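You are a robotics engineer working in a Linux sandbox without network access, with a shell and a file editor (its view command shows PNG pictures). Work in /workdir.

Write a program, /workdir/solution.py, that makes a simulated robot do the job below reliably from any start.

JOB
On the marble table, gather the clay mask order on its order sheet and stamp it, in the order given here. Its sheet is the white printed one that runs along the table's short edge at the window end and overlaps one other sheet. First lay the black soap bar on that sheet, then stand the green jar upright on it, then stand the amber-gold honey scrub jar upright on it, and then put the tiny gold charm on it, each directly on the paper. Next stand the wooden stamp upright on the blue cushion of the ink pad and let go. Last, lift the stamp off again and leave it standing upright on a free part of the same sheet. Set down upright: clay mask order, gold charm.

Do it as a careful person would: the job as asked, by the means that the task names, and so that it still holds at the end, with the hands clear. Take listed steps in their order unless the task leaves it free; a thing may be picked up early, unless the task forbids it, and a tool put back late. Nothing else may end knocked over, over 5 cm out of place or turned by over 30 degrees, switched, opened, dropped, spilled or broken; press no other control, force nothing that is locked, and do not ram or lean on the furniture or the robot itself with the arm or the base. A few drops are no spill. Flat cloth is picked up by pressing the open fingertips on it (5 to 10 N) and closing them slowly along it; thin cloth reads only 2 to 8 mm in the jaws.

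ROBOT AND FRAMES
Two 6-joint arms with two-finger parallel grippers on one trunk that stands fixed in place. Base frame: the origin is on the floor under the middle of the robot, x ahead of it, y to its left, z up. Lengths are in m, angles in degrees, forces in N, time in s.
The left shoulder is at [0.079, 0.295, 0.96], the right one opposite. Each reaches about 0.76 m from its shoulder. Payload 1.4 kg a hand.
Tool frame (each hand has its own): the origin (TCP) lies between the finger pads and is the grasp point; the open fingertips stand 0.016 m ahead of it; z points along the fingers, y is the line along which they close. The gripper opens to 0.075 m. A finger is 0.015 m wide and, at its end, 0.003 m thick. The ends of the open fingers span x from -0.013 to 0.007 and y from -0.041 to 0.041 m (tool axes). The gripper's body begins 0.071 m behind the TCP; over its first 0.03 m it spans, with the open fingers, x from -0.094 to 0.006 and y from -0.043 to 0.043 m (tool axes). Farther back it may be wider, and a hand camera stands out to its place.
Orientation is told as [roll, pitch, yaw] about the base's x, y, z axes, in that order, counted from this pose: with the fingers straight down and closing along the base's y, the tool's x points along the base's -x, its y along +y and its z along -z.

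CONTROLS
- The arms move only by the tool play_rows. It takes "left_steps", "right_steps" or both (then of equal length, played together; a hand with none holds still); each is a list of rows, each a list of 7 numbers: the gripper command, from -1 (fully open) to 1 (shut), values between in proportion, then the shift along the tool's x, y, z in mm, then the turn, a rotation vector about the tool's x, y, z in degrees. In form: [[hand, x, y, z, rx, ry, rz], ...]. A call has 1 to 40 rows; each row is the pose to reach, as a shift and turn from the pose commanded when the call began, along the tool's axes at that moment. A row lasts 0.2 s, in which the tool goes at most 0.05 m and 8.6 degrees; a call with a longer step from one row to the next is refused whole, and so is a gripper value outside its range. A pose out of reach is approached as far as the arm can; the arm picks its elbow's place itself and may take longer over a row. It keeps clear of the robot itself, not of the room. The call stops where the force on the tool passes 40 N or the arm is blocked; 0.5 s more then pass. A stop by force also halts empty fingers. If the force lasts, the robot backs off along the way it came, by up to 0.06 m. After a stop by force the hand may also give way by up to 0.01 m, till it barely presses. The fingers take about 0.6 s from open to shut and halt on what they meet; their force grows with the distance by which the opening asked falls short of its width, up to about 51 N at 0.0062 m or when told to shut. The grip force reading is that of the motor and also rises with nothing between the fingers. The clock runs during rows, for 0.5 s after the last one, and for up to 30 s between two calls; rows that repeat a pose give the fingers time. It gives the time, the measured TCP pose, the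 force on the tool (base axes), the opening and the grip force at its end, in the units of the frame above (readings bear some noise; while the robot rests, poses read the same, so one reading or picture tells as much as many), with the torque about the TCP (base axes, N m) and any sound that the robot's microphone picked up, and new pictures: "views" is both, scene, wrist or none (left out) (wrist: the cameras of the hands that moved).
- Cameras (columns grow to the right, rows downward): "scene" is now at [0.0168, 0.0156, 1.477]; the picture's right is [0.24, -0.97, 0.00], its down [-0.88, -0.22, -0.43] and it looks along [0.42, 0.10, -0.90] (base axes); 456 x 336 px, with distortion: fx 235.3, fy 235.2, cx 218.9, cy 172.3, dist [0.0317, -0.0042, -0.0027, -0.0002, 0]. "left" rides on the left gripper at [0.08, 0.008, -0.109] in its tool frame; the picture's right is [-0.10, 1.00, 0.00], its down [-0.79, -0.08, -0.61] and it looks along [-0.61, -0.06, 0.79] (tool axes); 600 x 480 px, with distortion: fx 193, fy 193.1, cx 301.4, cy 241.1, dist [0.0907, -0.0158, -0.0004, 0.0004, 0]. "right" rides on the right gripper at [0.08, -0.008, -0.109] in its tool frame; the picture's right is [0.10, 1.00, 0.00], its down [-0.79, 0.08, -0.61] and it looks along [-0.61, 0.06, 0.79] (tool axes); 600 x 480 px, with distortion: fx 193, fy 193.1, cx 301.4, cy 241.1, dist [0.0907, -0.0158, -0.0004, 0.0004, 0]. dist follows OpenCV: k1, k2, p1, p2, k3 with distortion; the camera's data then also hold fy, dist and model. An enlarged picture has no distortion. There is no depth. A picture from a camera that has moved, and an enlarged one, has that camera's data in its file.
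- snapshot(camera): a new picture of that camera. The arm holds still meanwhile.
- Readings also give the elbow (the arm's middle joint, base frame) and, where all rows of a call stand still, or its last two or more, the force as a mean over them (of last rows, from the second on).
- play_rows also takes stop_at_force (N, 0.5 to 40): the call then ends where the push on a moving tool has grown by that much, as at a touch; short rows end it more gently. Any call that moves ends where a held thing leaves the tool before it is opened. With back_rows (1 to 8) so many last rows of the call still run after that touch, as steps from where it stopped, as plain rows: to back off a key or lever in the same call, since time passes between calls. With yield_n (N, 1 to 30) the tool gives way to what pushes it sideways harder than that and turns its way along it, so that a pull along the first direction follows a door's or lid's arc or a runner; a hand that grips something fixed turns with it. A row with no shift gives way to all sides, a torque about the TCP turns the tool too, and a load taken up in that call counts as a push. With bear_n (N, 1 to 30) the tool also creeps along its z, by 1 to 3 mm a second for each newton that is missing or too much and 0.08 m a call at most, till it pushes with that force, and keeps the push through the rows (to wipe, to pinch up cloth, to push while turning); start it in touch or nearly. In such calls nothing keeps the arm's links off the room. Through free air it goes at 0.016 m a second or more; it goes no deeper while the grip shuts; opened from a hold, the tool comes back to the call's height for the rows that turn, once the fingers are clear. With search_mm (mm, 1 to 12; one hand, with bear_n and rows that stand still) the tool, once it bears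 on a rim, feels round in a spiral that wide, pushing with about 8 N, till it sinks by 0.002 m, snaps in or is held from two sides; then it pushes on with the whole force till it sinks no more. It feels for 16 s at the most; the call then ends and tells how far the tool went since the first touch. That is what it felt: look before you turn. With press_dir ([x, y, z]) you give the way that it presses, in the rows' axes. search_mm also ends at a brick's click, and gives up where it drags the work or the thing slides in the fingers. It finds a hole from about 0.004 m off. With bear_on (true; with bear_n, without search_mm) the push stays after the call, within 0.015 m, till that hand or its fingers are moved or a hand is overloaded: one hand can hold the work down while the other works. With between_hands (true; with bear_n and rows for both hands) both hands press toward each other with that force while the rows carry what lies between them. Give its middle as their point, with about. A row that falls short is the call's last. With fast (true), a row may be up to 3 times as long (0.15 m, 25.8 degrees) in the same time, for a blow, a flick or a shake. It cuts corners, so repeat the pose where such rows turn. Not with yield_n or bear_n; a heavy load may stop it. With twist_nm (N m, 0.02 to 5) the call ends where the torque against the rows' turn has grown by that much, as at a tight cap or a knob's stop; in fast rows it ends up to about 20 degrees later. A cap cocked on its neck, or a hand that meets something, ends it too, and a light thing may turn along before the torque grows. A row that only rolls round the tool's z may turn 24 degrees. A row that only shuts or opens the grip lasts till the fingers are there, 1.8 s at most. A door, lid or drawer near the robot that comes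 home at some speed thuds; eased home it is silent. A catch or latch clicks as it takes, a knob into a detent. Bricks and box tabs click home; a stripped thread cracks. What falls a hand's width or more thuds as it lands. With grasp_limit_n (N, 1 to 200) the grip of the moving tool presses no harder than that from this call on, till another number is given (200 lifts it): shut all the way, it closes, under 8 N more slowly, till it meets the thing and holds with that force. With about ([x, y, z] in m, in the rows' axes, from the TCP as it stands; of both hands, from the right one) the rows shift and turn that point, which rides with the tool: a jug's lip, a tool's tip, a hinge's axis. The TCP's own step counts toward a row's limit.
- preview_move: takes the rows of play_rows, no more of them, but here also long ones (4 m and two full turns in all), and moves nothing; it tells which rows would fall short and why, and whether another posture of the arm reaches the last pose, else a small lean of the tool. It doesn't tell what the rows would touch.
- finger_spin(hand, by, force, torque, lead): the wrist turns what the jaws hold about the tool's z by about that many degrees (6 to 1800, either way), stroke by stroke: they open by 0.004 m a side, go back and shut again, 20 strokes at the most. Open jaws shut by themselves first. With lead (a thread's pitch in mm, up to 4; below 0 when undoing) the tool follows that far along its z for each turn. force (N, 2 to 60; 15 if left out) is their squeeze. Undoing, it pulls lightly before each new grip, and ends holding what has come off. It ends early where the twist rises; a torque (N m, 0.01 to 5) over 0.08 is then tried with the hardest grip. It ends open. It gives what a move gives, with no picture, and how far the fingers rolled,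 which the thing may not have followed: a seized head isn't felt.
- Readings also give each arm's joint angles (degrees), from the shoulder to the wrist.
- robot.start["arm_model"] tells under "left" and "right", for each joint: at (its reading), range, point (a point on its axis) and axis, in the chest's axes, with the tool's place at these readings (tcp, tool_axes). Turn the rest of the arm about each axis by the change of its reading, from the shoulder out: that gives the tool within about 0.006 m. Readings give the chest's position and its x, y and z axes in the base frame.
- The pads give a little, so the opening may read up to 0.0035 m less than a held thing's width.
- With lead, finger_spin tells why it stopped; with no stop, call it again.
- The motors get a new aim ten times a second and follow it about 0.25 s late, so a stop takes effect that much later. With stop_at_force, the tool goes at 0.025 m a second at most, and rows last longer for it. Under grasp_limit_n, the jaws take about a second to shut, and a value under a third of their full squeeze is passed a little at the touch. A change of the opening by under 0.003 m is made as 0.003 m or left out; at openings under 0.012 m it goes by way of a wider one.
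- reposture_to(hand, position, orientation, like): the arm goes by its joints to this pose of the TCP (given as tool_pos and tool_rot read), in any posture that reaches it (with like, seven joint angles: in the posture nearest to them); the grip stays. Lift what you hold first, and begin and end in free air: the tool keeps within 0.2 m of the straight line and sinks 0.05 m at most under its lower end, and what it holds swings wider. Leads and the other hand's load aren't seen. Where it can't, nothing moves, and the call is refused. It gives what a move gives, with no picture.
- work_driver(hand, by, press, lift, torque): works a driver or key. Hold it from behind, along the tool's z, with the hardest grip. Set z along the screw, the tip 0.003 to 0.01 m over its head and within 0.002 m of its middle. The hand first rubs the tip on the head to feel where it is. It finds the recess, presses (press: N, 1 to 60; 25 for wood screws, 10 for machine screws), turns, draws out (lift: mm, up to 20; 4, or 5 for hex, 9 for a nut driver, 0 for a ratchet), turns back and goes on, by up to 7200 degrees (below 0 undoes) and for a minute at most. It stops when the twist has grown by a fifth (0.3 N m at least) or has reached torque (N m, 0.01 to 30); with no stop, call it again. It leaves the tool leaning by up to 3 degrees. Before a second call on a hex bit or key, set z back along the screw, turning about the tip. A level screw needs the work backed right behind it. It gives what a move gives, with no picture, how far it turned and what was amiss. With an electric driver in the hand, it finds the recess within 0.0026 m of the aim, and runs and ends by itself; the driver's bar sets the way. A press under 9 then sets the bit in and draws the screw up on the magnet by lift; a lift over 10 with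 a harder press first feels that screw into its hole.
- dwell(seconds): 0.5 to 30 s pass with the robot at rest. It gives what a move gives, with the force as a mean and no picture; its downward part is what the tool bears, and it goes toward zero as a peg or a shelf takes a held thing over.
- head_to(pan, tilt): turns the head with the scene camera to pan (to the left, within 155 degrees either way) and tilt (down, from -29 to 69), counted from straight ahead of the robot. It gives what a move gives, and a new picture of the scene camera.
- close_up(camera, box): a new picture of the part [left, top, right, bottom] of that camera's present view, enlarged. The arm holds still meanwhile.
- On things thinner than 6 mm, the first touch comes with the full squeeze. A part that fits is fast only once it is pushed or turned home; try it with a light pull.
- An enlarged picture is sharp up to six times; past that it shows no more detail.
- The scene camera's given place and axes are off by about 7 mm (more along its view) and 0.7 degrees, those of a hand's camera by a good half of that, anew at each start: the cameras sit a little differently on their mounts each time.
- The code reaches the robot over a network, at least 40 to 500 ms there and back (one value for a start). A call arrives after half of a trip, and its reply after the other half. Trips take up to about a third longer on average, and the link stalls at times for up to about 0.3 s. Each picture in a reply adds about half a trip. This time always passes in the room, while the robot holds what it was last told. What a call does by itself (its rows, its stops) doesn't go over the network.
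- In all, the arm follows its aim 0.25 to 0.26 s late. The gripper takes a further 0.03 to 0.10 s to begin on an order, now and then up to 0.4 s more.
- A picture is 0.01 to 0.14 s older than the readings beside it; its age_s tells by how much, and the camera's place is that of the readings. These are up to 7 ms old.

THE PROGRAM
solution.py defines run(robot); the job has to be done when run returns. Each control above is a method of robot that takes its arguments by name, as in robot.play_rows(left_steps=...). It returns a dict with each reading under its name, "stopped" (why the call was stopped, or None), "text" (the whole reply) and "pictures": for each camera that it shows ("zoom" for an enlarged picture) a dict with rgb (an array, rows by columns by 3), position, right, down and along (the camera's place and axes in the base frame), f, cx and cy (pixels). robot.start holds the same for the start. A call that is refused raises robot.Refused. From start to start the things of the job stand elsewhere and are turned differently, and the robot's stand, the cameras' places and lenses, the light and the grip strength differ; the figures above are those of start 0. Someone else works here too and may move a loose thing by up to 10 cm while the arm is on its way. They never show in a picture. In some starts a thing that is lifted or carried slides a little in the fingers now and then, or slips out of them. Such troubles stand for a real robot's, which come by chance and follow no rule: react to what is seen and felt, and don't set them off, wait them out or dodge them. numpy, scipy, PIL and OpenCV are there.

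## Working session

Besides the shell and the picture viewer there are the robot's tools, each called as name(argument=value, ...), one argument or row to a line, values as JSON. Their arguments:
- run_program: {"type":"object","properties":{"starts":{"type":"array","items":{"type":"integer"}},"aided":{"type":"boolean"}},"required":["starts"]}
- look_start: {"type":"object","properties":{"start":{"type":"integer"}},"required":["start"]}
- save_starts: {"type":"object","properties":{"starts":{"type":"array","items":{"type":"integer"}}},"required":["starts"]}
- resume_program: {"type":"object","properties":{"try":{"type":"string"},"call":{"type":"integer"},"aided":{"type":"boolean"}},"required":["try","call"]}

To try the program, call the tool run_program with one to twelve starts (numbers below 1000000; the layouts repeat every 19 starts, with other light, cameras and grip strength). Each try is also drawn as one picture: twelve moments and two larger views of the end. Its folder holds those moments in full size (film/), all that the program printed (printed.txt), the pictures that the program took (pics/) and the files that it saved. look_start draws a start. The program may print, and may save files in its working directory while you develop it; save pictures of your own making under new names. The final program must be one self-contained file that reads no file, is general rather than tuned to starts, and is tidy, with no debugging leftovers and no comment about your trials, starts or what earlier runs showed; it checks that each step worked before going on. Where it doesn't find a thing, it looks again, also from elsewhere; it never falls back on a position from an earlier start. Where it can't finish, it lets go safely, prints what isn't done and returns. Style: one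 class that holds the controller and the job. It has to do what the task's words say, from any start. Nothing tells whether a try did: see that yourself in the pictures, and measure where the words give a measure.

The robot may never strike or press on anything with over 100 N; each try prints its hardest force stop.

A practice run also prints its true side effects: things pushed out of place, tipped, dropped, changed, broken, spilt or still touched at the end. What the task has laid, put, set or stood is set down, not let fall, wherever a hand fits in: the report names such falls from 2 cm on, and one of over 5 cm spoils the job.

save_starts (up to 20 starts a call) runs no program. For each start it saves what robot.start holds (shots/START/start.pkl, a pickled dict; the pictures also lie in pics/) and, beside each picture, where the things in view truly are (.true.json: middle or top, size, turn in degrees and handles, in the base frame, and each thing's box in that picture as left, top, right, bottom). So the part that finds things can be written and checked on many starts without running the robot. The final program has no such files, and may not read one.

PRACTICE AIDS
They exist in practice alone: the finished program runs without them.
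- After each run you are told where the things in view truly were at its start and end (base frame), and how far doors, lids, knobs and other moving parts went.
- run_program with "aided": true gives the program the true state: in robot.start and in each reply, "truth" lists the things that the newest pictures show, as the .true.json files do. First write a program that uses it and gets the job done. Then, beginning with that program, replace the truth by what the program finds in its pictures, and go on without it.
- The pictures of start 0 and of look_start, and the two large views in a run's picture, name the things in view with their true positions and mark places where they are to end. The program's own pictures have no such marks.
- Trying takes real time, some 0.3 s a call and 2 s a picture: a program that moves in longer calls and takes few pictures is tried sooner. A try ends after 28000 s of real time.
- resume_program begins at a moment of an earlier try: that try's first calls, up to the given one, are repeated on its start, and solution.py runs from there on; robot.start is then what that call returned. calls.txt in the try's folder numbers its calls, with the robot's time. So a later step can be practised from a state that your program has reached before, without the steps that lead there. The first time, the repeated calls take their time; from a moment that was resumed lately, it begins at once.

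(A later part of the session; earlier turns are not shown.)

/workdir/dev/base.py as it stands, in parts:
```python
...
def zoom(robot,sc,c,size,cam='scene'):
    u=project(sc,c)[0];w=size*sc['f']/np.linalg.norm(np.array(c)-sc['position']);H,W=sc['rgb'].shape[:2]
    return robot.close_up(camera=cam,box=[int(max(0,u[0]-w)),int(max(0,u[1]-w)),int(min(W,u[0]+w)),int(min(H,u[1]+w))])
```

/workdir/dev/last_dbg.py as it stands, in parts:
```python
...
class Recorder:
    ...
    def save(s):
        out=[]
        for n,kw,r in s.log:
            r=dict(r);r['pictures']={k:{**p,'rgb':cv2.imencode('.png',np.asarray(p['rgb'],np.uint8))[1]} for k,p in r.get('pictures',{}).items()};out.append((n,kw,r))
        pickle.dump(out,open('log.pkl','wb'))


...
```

run_program(
  starts=[261,262,263,264,265,266,267,268,269,270,271,272],
)

```text
start 261: the program ran to its end; ended at 444 s after 217 calls; force stops 0; side effects: none; picture: runs/094_start261/film.png
truly, at the start (base frame, m): soap bar middle [0.69, -0.312, 0.772], turned 134.0 degrees; clay mask order sheet middle [0.599, -0.014, 0.76], its own corners [[0.571, 0.165, 0.76], [0.42, 0.02, 0.76], [0.626, -0.194, 0.76], [0.777, -0.048, 0.76]], 100% lying open; clay mask jar middle [0.495, -0.127, 0.784], turned -135.0 degrees; scrub jar middle [0.431, -0.064, 0.786], turned -135.0 degrees; rubber stamp middle [0.416, 0.25, 0.798], turned 125.0 degrees; ink pad top [0.244, 0.153, 0.774], turned -105.0 degrees; ink pad middle [0.279, 0.144, 0.768], turned -105.0 degrees; jar lid middle [0.431, -0.064, 0.809], turned -135.0 degrees; jar lid middle [0.495, -0.127, 0.805], turned -135.0 degrees; jar lid middle [0.491, 0.301, 0.807], turned -120.0 degrees; cream jar middle [0.491, 0.301, 0.785], turned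 -120.0 degrees
truly, at the end (base frame, m): soap bar middle [0.571, -0.047, 0.772], turned 141.0 degrees; clay mask order sheet middle [0.586, -0.013, 0.76], its own corners [[0.556, 0.166, 0.76], [0.407, 0.018, 0.76], [0.616, -0.193, 0.76], [0.765, -0.045, 0.76]], 100% lying open; clay mask jar middle [0.552, 0.088, 0.785], turned -119.0 degrees; scrub jar middle [0.502, 0.04, 0.787], turned -141.0 degrees; small gold charm middle [0.449, 0.022, 0.77], turned 108.0 degrees; rubber stamp middle [0.628, -0.11, 0.799], turned 47.0 degrees; ink pad top [0.244, 0.153, 0.774], turned -105.0 degrees; jar lid middle [0.491, 0.301, 0.807], turned -120.0 degrees; cream jar middle [0.491, 0.301, 0.785], turned -120.0 degrees; ink pad middle [0.279, 0.143, 0.768], turned -105.0 degrees

start 262: the program ran to its end; ended at 405 s after 203 calls; force stops 0; side effects: none; picture: runs/094_start262/film.png
truly, at the start (base frame, m): soap bar middle [0.692, -0.232, 0.772], turned -114.0 degrees; clay mask order sheet middle [0.634, 0.021, 0.76], its own corners [[0.607, 0.201, 0.76], [0.455, 0.055, 0.76], [0.662, -0.159, 0.76], [0.813, -0.013, 0.76]], 100% lying open; clay mask jar middle [0.53, -0.092, 0.784], turned -135.0 degrees; scrub jar middle [0.467, -0.028, 0.786], turned -135.0 degrees; rubber stamp middle [0.448, 0.248, 0.798], turned -1.0 degrees; ink pad top [0.343, 0.102, 0.774], turned -9.0 degrees; ink pad middle [0.349, 0.138, 0.768], turned -9.0 degrees; jar lid middle [0.467, -0.028, 0.809], turned -135.0 degrees; jar lid middle [0.527, 0.336, 0.807], turned -120.0 degrees; cream jar middle [0.527, 0.336, 0.785], turned -120.0 degrees; jar lid middle [0.53, -0.092, 0.805], turned -135.0 degrees
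truly, at the end (base frame, m): soap bar middle [0.666, -0.082, 0.772], turned -131.0 degrees; clay mask order sheet middle [0.633, 0.021, 0.76], its own corners [[0.609, 0.201, 0.76], [0.455, 0.059, 0.76], [0.656, -0.159, 0.76], [0.811, -0.017, 0.76]], 100% lying open; clay mask jar middle [0.604, -0.019, 0.785], turned -142.0 degrees; scrub jar middle [0.61, 0.133, 0.787], turned -112.0 degrees; small gold charm middle [0.529, 0.024, 0.77], turned 94.0 degrees; rubber stamp middle [0.54, 0.078, 0.799], turned -14.0 degrees; ink pad top [0.343, 0.102, 0.774], turned -9.0 degrees; jar lid middle [0.527, 0.336, 0.807], turned -120.0 degrees; cream jar middle [0.527, 0.336, 0.785], turned -120.0 degrees

start 263: the program ran to its end; ended at 426 s after 242 calls; force stops 0; side effects: none; picture: runs/094_start263/film.png
truly, at the start (base frame, m): soap bar middle [0.66, -0.23, 0.772], turned -27.0 degrees; clay mask order sheet middle [0.599, 0.056, 0.76], its own corners [[0.571, 0.236, 0.76], [0.42, 0.09, 0.76], [0.626, -0.123, 0.76], [0.777, 0.022, 0.76]], 100% lying open; clay mask jar middle [0.495, -0.056, 0.784], turned -135.0 degrees; scrub jar middle [0.431, 0.007, 0.786], turned -135.0 degrees; rubber stamp middle [0.438, 0.149, 0.798], turned -132.0 degrees; ink pad top [0.343, 0.278, 0.774], turned -177.0 degrees; ink pad middle [0.345, 0.242, 0.768], turned -177.0 degrees; jar lid middle [0.431, 0.007, 0.809], turned -135.0 degrees; jar lid middle [0.495, -0.056, 0.805], turned -135.0 degrees; jar lid middle [0.491, 0.371, 0.807], turned -120.0 degrees; cream jar middle [0.491, 0.371, 0.785], turned -120.0 degrees
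truly, at the end (base frame, m): soap bar middle [0.623, -0.035, 0.772], turned 46.0 degrees; clay mask order sheet middle [0.598, 0.056, 0.76], its own corners [[0.571, 0.236, 0.76], [0.42, 0.091, 0.76], [0.625, -0.124, 0.76], [0.777, 0.022, 0.76]], 100% lying open; clay mask jar middle [0.565, 0.023, 0.785], turned -131.0 degrees; scrub jar middle [0.556, 0.151, 0.787], turned -115.0 degrees; small gold charm middle [0.516, 0.11, 0.77], turned 74.0 degrees; rubber stamp middle [0.497, 0.075, 0.799], turned 157.0 degrees; ink pad top [0.343, 0.278, 0.774], turned -177.0 degrees; jar lid middle [0.491, 0.371, 0.807], turned -120.0 degrees; ink pad middle [0.345, 0.242, 0.768], turned -177.0 degrees; cream jar middle [0.491, 0.371, 0.785], turned -120.0 degrees
Setback: the charm is not where it was.
Setback: the charm is not where it was.

start 264: the program ran to its end; ended at 482 s after 236 calls; force stops 0; side effects: none; picture: runs/094_start264/film.png
truly, at the start (base frame, m): soap bar middle [0.671, -0.217, 0.772], turned 64.0 degrees; clay mask order sheet middle [0.563, 0.092, 0.76], its own corners [[0.536, 0.271, 0.76], [0.385, 0.126, 0.76], [0.591, -0.088, 0.76], [0.742, 0.058, 0.76]], 100% lying open; clay mask jar middle [0.46, -0.021, 0.784], turned -135.0 degrees; scrub jar middle [0.396, 0.042, 0.786], turned -135.0 degrees; small gold charm middle [0.525, -0.098, 0.769], turned 46.0 degrees; rubber stamp middle [0.403, 0.303, 0.798], turned -22.0 degrees; ink pad top [0.283, 0.21, 0.774], turned -46.0 degrees; ink pad middle [0.309, 0.235, 0.768], turned -46.0 degrees; jar lid middle [0.396, 0.042, 0.809], turned -135.0 degrees; jar lid middle [0.46, -0.021, 0.805], turned -135.0 degrees; jar lid middle [0.456, 0.407,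 0.807], turned -120.0 degrees; cream jar middle [0.456, 0.407, 0.785], turned -120.0 degrees
truly, at the end (base frame, m): soap bar middle [0.599, -0.008, 0.772], turned 49.0 degrees; clay mask order sheet middle [0.563, 0.092, 0.76], its own corners [[0.537, 0.272, 0.76], [0.385, 0.127, 0.76], [0.59, -0.088, 0.76], [0.742, 0.057, 0.76]], 100% lying open; clay mask jar middle [0.545, 0.041, 0.785], turned -129.0 degrees; scrub jar middle [0.52, 0.189, 0.787], turned -116.0 degrees; small gold charm middle [0.436, 0.119, 0.77], turned 53.0 degrees; rubber stamp middle [0.497, 0.109, 0.799], turned -64.0 degrees; ink pad top [0.282, 0.211, 0.774], turned -46.0 degrees; jar lid middle [0.456, 0.407, 0.807], turned -120.0 degrees; cream jar middle [0.456, 0.407, 0.785], turned -120.0 degrees; ink pad middle [0.308, 0.236, 0.768], turned -46.0 degrees
Setback: the charm is not where it was.

start 265: the program ran to its end; ended at 367 s after 197 calls; force stops 0; side effects: none; picture: runs/094_start265/film.png
truly, at the start (base frame, m): soap bar middle [0.528, -0.204, 0.772], turned -104.0 degrees; clay mask order sheet middle [0.663, 0.016, 0.76], its own corners [[0.771, 0.163, 0.76], [0.561, 0.167, 0.76], [0.555, -0.13, 0.76], [0.765, -0.134, 0.76]], 100% lying open; clay mask jar middle [0.51, 0.01, 0.784], turned 180.0 degrees; scrub jar middle [0.51, 0.1, 0.786], turned 180.0 degrees; small gold charm middle [0.546, -0.103, 0.769], turned -133.0 degrees; rubber stamp middle [0.661, 0.315, 0.798], turned 21.0 degrees; ink pad top [0.5, 0.292, 0.774], turned -89.0 degrees; jar lid middle [0.51, 0.1, 0.809], turned -180.0 degrees; ink pad middle [0.536, 0.293, 0.768], turned -89.0 degrees; jar lid middle [0.51, 0.01, 0.805], turned 180.0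 degrees
truly, at the end (base frame, m): soap bar middle [0.617, -0.064, 0.772], turned -105.0 degrees; clay mask order sheet middle [0.662, 0.015, 0.76], its own corners [[0.768, 0.162, 0.76], [0.559, 0.164, 0.76], [0.555, -0.133, 0.76], [0.765, -0.135, 0.76]], 100% lying open; clay mask jar middle [0.615, 0.099, 0.785], turned -155.0 degrees; scrub jar middle [0.7, 0.113, 0.787], turned -170.0 degrees; rubber stamp middle [0.626, 0.026, 0.799], turned 66.0 degrees; ink pad top [0.5, 0.292, 0.774], turned -89.0 degrees; ink pad middle [0.536, 0.293, 0.768], turned -89.0 degrees

start 266: the program ran to its end; ended at 349 s after 201 calls; force stops 0; side effects: none; picture: runs/094_start266/film.png
truly, at the start (base frame, m): soap bar middle [0.608, -0.16, 0.772], turned -173.0 degrees; clay mask order sheet middle [0.563, 0.092, 0.76], its own corners [[0.536, 0.272, 0.76], [0.385, 0.126, 0.76], [0.591, -0.088, 0.76], [0.742, 0.058, 0.76]], 100% lying open; clay mask jar middle [0.46, -0.021, 0.784], turned -135.0 degrees; scrub jar middle [0.396, 0.043, 0.786], turned -135.0 degrees; rubber stamp middle [0.45, 0.252, 0.798], turned -35.0 degrees; ink pad top [0.347, 0.137, 0.774], turned 53.0 degrees; ink pad middle [0.318, 0.158, 0.768], turned 53.0 degrees; jar lid middle [0.396, 0.043, 0.809], turned -135.0 degrees; jar lid middle [0.456, 0.407, 0.807], turned -120.0 degrees; cream jar middle [0.456, 0.407, 0.785], turned -120.0 degrees; jar lid middle [0.46, -0.021, 0.805], turned -135.0 degrees; placemat middle [0.691, 0.399, 0.762], its own corners [[0.608, 0.622, 0.762], [0.544, 0.395, 0.762], [0.62, 0.173, 0.763], [0.817, 0.394, 0.762]], 100% lying open; bath salts order sheet middle [0.715, 0.16, 0.76], its own corners [[0.68,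 -0.018, 0.76], [0.894, 0.188, 0.76], [0.749, 0.339, 0.76], [0.535, 0.133, 0.76]], 100% lying open
truly, at the end (base frame, m): soap bar middle [0.585, 0.0, 0.772], turned -135.0 degrees; clay mask order sheet middle [0.566, 0.094, 0.76], its own corners [[0.54, 0.274, 0.76], [0.388, 0.129, 0.76], [0.592, -0.086, 0.76], [0.745, 0.058, 0.76]], 100% lying open; clay mask jar middle [0.529, 0.062, 0.785], turned -128.0 degrees; scrub jar middle [0.523, 0.188, 0.787], turned -121.0 degrees; small gold charm middle [0.458, 0.14, 0.77], turned -148.0 degrees; rubber stamp middle [0.479, 0.114, 0.799], turned -137.0 degrees; ink pad top [0.347, 0.137, 0.774], turned 53.0 degrees; jar lid middle [0.456, 0.407, 0.807], turned -120.0 degrees; cream jar middle [0.456, 0.407, 0.785], turned -120.0 degrees; ink pad middle [0.318, 0.158, 0.768], turned 53.0 degrees

start 267: the program ran to its end; ended at 352 s after 208 calls; force stops 0; side effects: none; picture: runs/094_start267/film.png
truly, at the start (base frame, m): soap bar middle [0.74, -0.298, 0.772], turned -162.0 degrees; clay mask order sheet middle [0.634, 0.021, 0.76], its own corners [[0.607, 0.201, 0.76], [0.455, 0.055, 0.76], [0.662, -0.159, 0.76], [0.813, -0.013, 0.76]], 100% lying open; clay mask jar middle [0.53, -0.092, 0.784], turned -135.0 degrees; scrub jar middle [0.467, -0.028, 0.786], turned -135.0 degrees; rubber stamp middle [0.494, 0.236, 0.798], turned 134.0 degrees; ink pad top [0.351, 0.147, 0.774], turned -87.0 degrees; ink pad middle [0.387, 0.149, 0.768], turned -87.0 degrees; jar lid middle [0.467, -0.028, 0.809], turned -135.0 degrees; jar lid middle [0.527, 0.336, 0.807], turned -120.0 degrees; jar lid middle [0.53, -0.092, 0.805], turned -135.0 degrees; cream jar middle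 [0.527, 0.336, 0.785], turned -120.0 degrees
truly, at the end (base frame, m): soap bar middle [0.657, -0.071, 0.772], turned -137.0 degrees; clay mask order sheet middle [0.634, 0.021, 0.76], its own corners [[0.607, 0.201, 0.76], [0.455, 0.056, 0.76], [0.661, -0.159, 0.76], [0.813, -0.013, 0.76]], 100% lying open; clay mask jar middle [0.595, -0.002, 0.785], turned -131.0 degrees; scrub jar middle [0.602, 0.123, 0.787], turned -118.0 degrees; small gold charm middle [0.497, 0.058, 0.77], turned 155.0 degrees; rubber stamp middle [0.539, 0.065, 0.799], turned 93.0 degrees; ink pad top [0.351, 0.147, 0.774], turned -87.0 degrees; jar lid middle [0.527, 0.336, 0.807], turned -120.0 degrees; cream jar middle [0.527, 0.336, 0.785], turned -120.0 degrees; ink pad middle [0.387, 0.149, 0.768], turned -87.0 degrees

start 268: the program ran to its end; ended at 394 s after 209 calls; force stops 0; side effects: none; picture: runs/094_start268/film.png
truly, at the start (base frame, m): soap bar middle [0.664, -0.206, 0.772], turned -65.0 degrees; clay mask order sheet middle [0.599, 0.056, 0.76], its own corners [[0.571, 0.236, 0.76], [0.42, 0.09, 0.76], [0.626, -0.123, 0.76], [0.777, 0.022, 0.76]], 100% lying open; clay mask jar middle [0.495, -0.057, 0.784], turned -135.0 degrees; scrub jar middle [0.431, 0.007, 0.786], turned -135.0 degrees; small gold charm middle [0.573, -0.12, 0.769], turned 159.0 degrees; rubber stamp middle [0.467, 0.273, 0.798], turned -117.0 degrees; ink pad top [0.335, 0.133, 0.774], turned -139.0 degrees; ink pad middle [0.359, 0.106, 0.768], turned -139.0 degrees; jar lid middle [0.431, 0.007, 0.809], turned -135.0 degrees; jar lid middle [0.491, 0.371, 0.807], turned -120.0 degrees; cream jar middle [0.491, 0.371, 0.785], turned -120.0 degrees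; jar lid middle [0.495, -0.057, 0.805], turned -135.0 degrees
truly, at the end (base frame, m): soap bar middle [0.634, -0.035, 0.772], turned -32.0 degrees; clay mask order sheet middle [0.597, 0.053, 0.76], its own corners [[0.574, 0.233, 0.76], [0.419, 0.091, 0.76], [0.62, -0.128, 0.76], [0.774, 0.014, 0.76]], 100% lying open; clay mask jar middle [0.556, 0.024, 0.785], turned -136.0 degrees; scrub jar middle [0.566, 0.157, 0.787], turned -115.0 degrees; small gold charm middle [0.479, 0.107, 0.77], turned 171.0 degrees; rubber stamp middle [0.513, 0.093, 0.799], turned -115.0 degrees; ink pad top [0.336, 0.134, 0.774], turned -139.0 degrees; jar lid middle [0.491, 0.371, 0.807], turned -120.0 degrees; cream jar middle [0.491, 0.371, 0.785], turned -120.0 degrees

start 269: the program ran to its end; ended at 370 s after 213 calls; force stops 0; side effects: none; picture: runs/094_start269/film.png
truly, at the start (base frame, m): soap bar middle [0.72, -0.178, 0.772], turned 8.0 degrees; clay mask order sheet middle [0.634, 0.092, 0.76], its own corners [[0.607, 0.272, 0.76], [0.455, 0.126, 0.76], [0.662, -0.088, 0.76], [0.813, 0.058, 0.76]], 100% lying open; clay mask jar middle [0.53, -0.021, 0.784], turned -135.0 degrees; scrub jar middle [0.467, 0.043, 0.786], turned -135.0 degrees; small gold charm middle [0.629, -0.113, 0.769], turned -108.0 degrees; rubber stamp middle [0.449, 0.303, 0.798], turned 62.0 degrees; ink pad top [0.371, 0.23, 0.774], turned -145.0 degrees; ink pad middle [0.392, 0.201, 0.768], turned -145.0 degrees; jar lid middle [0.467, 0.043, 0.809], turned -135.0 degrees; jar lid middle [0.527, 0.407, 0.807], turned -120.0 degrees; cream jar middle [0.527, 0.407, 0.785], turned -120.0 degrees; jar lid middle [0.53, -0.021, 0.805], turned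 -135.0 degrees
truly, at the end (base frame, m): soap bar middle [0.654, 0.001, 0.772], turned 38.0 degrees; clay mask order sheet middle [0.634, 0.092, 0.76], its own corners [[0.606, 0.272, 0.76], [0.456, 0.125, 0.76], [0.663, -0.088, 0.76], [0.813, 0.059, 0.76]], 100% lying open; clay mask jar middle [0.588, 0.068, 0.785], turned -122.0 degrees; scrub jar middle [0.61, 0.202, 0.787], turned -117.0 degrees; small gold charm middle [0.498, 0.126, 0.77], turned -92.0 degrees; rubber stamp middle [0.55, 0.143, 0.799], turned 20.0 degrees; ink pad top [0.371, 0.23, 0.774], turned -145.0 degrees; jar lid middle [0.527, 0.407, 0.807], turned -120.0 degrees; cream jar middle [0.527, 0.407, 0.785], turned -120.0 degrees; ink pad middle [0.392, 0.201, 0.768], turned -145.0 degrees

start 270: the program ran to its end; ended at 422 s after 212 calls; force stops 0; side effects: none; picture: runs/094_start270/film.png
truly, at the start (base frame, m): soap bar middle [0.655, -0.261, 0.772], turned 16.0 degrees; clay mask order sheet middle [0.599, -0.014, 0.76], its own corners [[0.571, 0.165, 0.76], [0.42, 0.02, 0.76], [0.626, -0.194, 0.76], [0.777, -0.048, 0.76]], 100% lying open; clay mask jar middle [0.495, -0.127, 0.784], turned -135.0 degrees; scrub jar middle [0.431, -0.064, 0.786], turned -135.0 degrees; small gold charm middle [0.591, -0.211, 0.769], turned 27.0 degrees; rubber stamp middle [0.44, 0.136, 0.798], turned 131.0 degrees; ink pad top [0.286, 0.147, 0.774], turned -149.0 degrees; ink pad middle [0.304, 0.116, 0.768], turned -149.0 degrees; jar lid middle [0.431, -0.064, 0.809], turned -135.0 degrees; jar lid middle [0.495, -0.127, 0.805], turned -135.0 degrees; jar lid middle [0.491, 0.301, 0.807], turned -120.0 degrees; cream jar middle [0.491, 0.301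, 0.785], turned -120.0 degrees
truly, at the end (base frame, m): soap bar middle [0.624, -0.103, 0.772], turned 46.0 degrees; clay mask order sheet middle [0.592, -0.019, 0.76], its own corners [[0.556, 0.159, 0.76], [0.412, 0.006, 0.76], [0.627, -0.198, 0.76], [0.772, -0.045, 0.76]], 100% lying open; clay mask jar middle [0.551, -0.045, 0.785], turned -129.0 degrees; scrub jar middle [0.551, 0.082, 0.787], turned -139.0 degrees; small gold charm middle [0.487, 0.044, 0.77], turned 41.0 degrees; rubber stamp middle [0.504, -0.005, 0.799], turned -133.0 degrees; ink pad top [0.285, 0.147, 0.774], turned -149.0 degrees; jar lid middle [0.491, 0.301, 0.807], turned -120.0 degrees; cream jar middle [0.491, 0.301, 0.785], turned -120.0 degrees; ink pad middle [0.304, 0.116, 0.768], turned -149.0 degrees

start 271: the program ran to its end; ended at 392 s after 217 calls; force stops 0; side effects: none; picture: runs/094_start271/film.png
truly, at the start (base frame, m): soap bar middle [0.66, -0.247, 0.772], turned -30.0 degrees; clay mask order sheet middle [0.563, 0.021, 0.76], its own corners [[0.536, 0.201, 0.76], [0.385, 0.055, 0.76], [0.591, -0.159, 0.76], [0.742, -0.013, 0.76]], 100% lying open; clay mask jar middle [0.46, -0.092, 0.784], turned -135.0 degrees; scrub jar middle [0.396, -0.028, 0.786], turned -135.0 degrees; small gold charm middle [0.539, -0.173, 0.769], turned 177.0 degrees; rubber stamp middle [0.469, 0.21, 0.798], turned -58.0 degrees; ink pad top [0.286, 0.047, 0.774], turned -45.0 degrees; jar lid middle [0.46, -0.092, 0.805], turned -135.0 degrees; jar lid middle [0.396, -0.028, 0.809], turned -135.0 degrees; ink pad middle [0.312, 0.073, 0.768], turned -45.0 degrees; jar lid middle [0.456, 0.336, 0.807], turned -120.0 degrees; cream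 jar middle [0.456, 0.336, 0.785], turned -120.0 degrees
truly, at the end (base frame, m): soap bar middle [0.586, -0.06, 0.772], turned -31.0 degrees; clay mask order sheet middle [0.563, 0.021, 0.76], its own corners [[0.536, 0.201, 0.76], [0.384, 0.055, 0.76], [0.591, -0.159, 0.76], [0.742, -0.013, 0.76]], 100% lying open; clay mask jar middle [0.521, -0.003, 0.785], turned -124.0 degrees; scrub jar middle [0.52, 0.116, 0.787], turned -116.0 degrees; small gold charm middle [0.436, 0.049, 0.77], turned -163.0 degrees; rubber stamp middle [0.472, 0.064, 0.799], turned -68.0 degrees; ink pad top [0.286, 0.047, 0.774], turned -45.0 degrees; jar lid middle [0.456, 0.336, 0.807], turned -120.0 degrees; cream jar middle [0.456, 0.336, 0.785], turned -120.0 degrees

start 272: the program ran to its end; ended at 370 s after 192 calls; force stops 0; side effects: none; picture: runs/094_start272/film.png
truly, at the start (base frame, m): soap bar middle [0.651, -0.211, 0.772], turned 15.0 degrees; clay mask order sheet middle [0.599, 0.056, 0.76], its own corners [[0.571, 0.236, 0.76], [0.42, 0.09, 0.76], [0.626, -0.123, 0.76], [0.777, 0.022, 0.76]], 100% lying open; clay mask jar middle [0.495, -0.056, 0.784], turned -135.0 degrees; scrub jar middle [0.431, 0.007, 0.786], turned -135.0 degrees; small gold charm middle [0.57, -0.116, 0.769], turned 100.0 degrees; rubber stamp middle [0.455, 0.203, 0.798], turned -85.0 degrees; ink pad top [0.331, 0.151, 0.774], turned -146.0 degrees; ink pad middle [0.351, 0.121, 0.768], turned -146.0 degrees; jar lid middle [0.431, 0.007, 0.809], turned -135.0 degrees; jar lid middle [0.491, 0.371, 0.807], turned -120.0 degrees; cream jar middle [0.491, 0.371, 0.785], turned -120.0 degrees; jar lid middle [0.495, -0.056, 0.805], turned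 -135.0 degrees
truly, at the end (base frame, m): soap bar middle [0.629, -0.045, 0.772], turned 43.0 degrees; clay mask order sheet middle [0.599, 0.057, 0.76], its own corners [[0.571, 0.236, 0.76], [0.42, 0.09, 0.76], [0.626, -0.123, 0.76], [0.777, 0.023, 0.76]], 100% lying open; clay mask jar middle [0.566, 0.024, 0.785], turned -130.0 degrees; scrub jar middle [0.566, 0.16, 0.787], turned -119.0 degrees; small gold charm middle [0.479, 0.092, 0.77], turned 81.0 degrees; rubber stamp middle [0.523, 0.069, 0.799], turned -130.0 degrees; ink pad top [0.331, 0.151, 0.774], turned -146.0 degrees; jar lid middle [0.491, 0.371, 0.807], turned -120.0 degrees; cream jar middle [0.491, 0.371, 0.785], turned -120.0 degrees
```

```bash
cd /workdir && python3 - <<'E'
import glob
from PIL import Image,ImageDraw
A=Image.new('RGB',(1824,1002));B=Image.new('RGB',(1824,1002))
for k,s in enumerate(range(261,273)):
    z=sorted(glob.glob(f'runs/094_start{s}/pics/*zoom.png'))
    import numpy as np
    def blue(f):
        a=np.asarray(Image.open(f).convert('RGB')).astype(int);return ((a[...,2]-a[...,0]>50)).sum()
    for W,f in ((A,z[-2]),(B,max(z[-7:-4],key=blue))):
        im=Image.open(f).convert('RGB');ImageDraw.Draw(im).text((4,4),str(s),fill=(255,0,0));W.paste(im,((k%4)*456,(k//4)*334))
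A.save('/tmp/end.png');B.save('/tmp/ink.png')
E
cat runs/094_start*/printed.txt
```

```text
Setback: the charm is not where it was.
Setback: the charm is not where it was.
Setback: the charm is not where it was.
```

View /tmp/end.png

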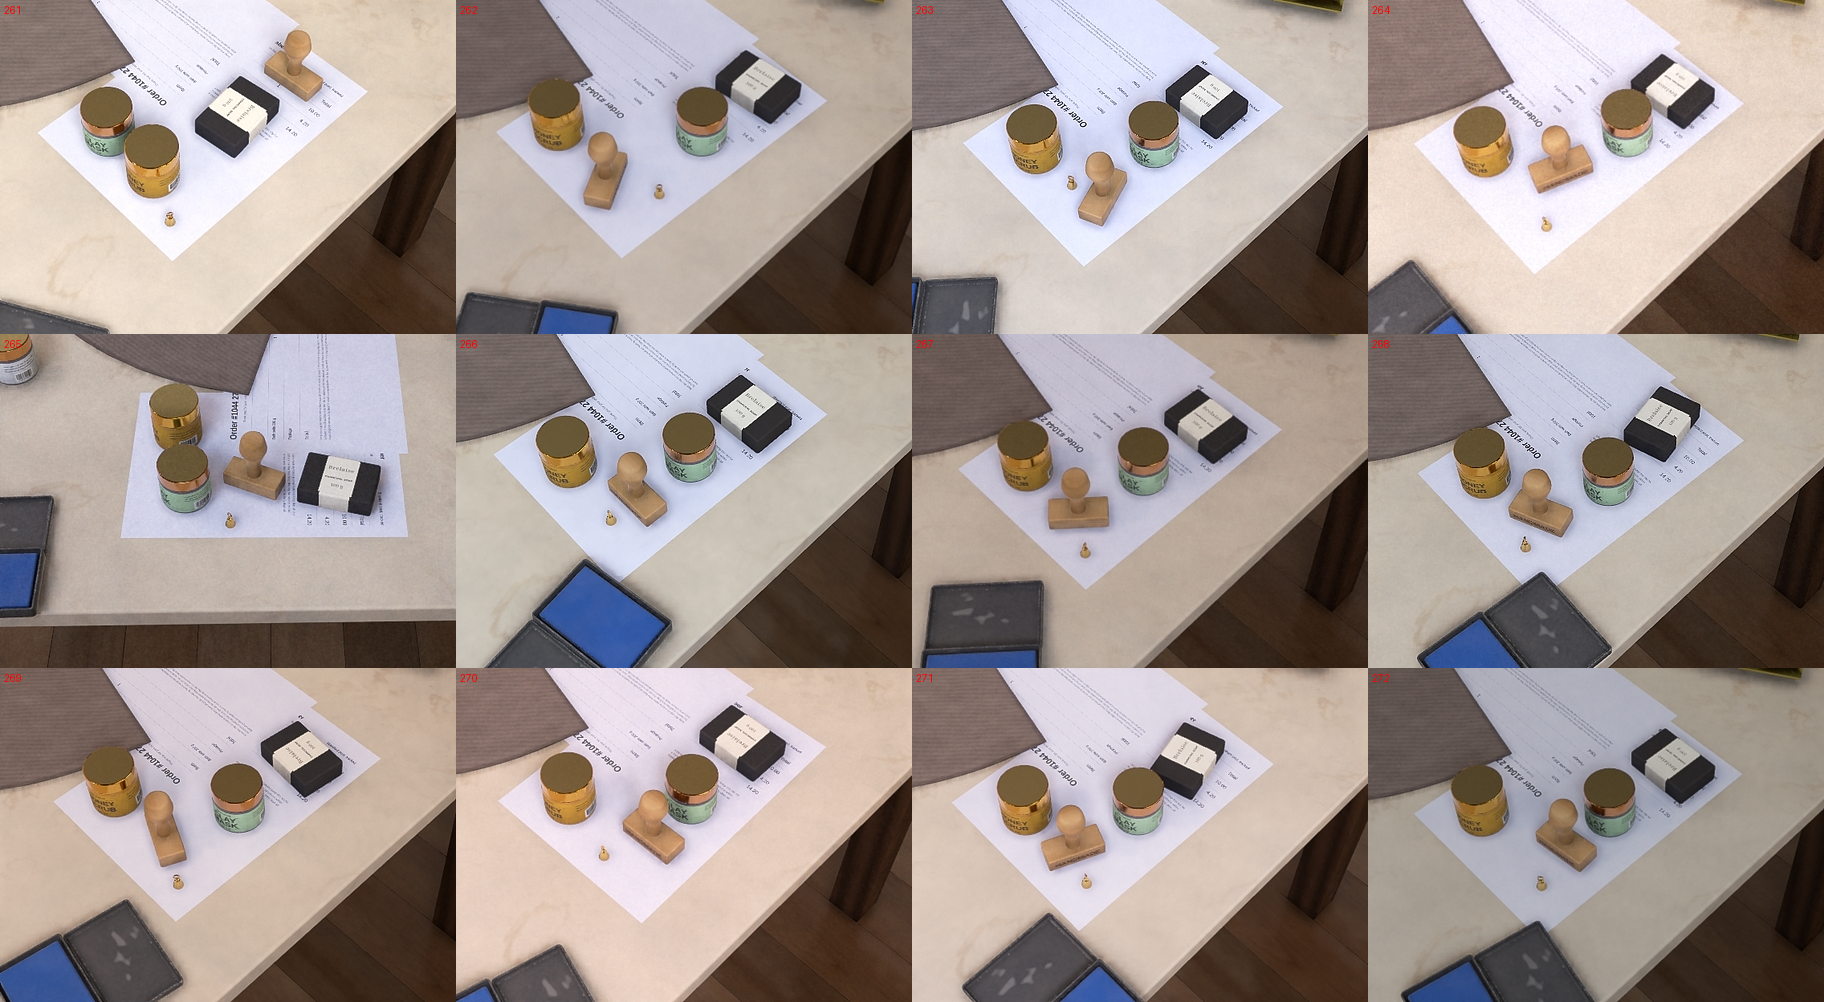

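View /tmp/ink.png

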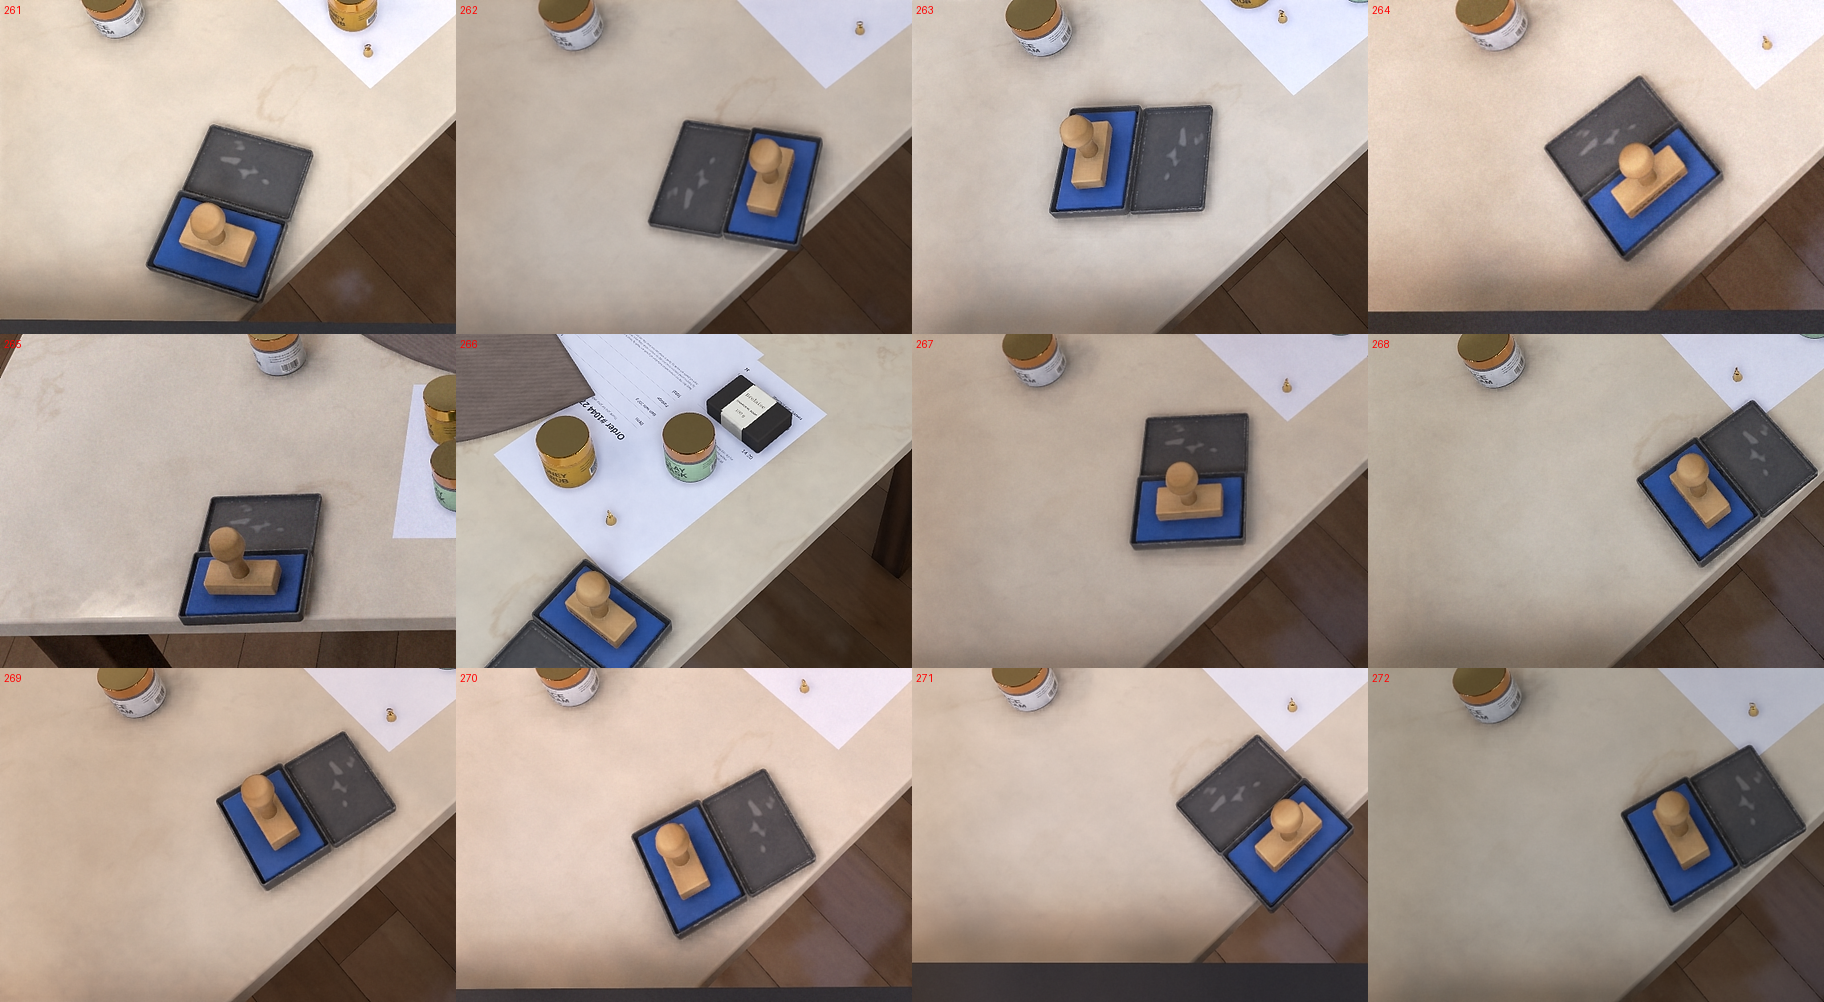

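```bash
cd /workdir && cmp solution.py runs/094_start272/solution.py && echo "identical to the tested file"; grep -nE "open\(|pickle|truth|\.note|imwrite|start ?[0-9]|trial|debug" solution.py; grep -nE "^(import|from|class|def run)" solution.py; grep -n "print(" solution.py
```

```text
identical to the tested file
7:from types import SimpleNamespace as Record
9:import cv2
10:import numpy as np
11:from scipy.spatial import ConvexHull
12:from scipy.spatial.transform import Rotation
925:class MaskOrder:
1459:def run(robot):
1401:                print(f"Setback: {setback}.")
1444:                print(f"Setback: {setback}.")
1454:            print(f"Giving up: {failure}.")
1456:            print(f"Not done: the {name} onto the {onto}.")
```

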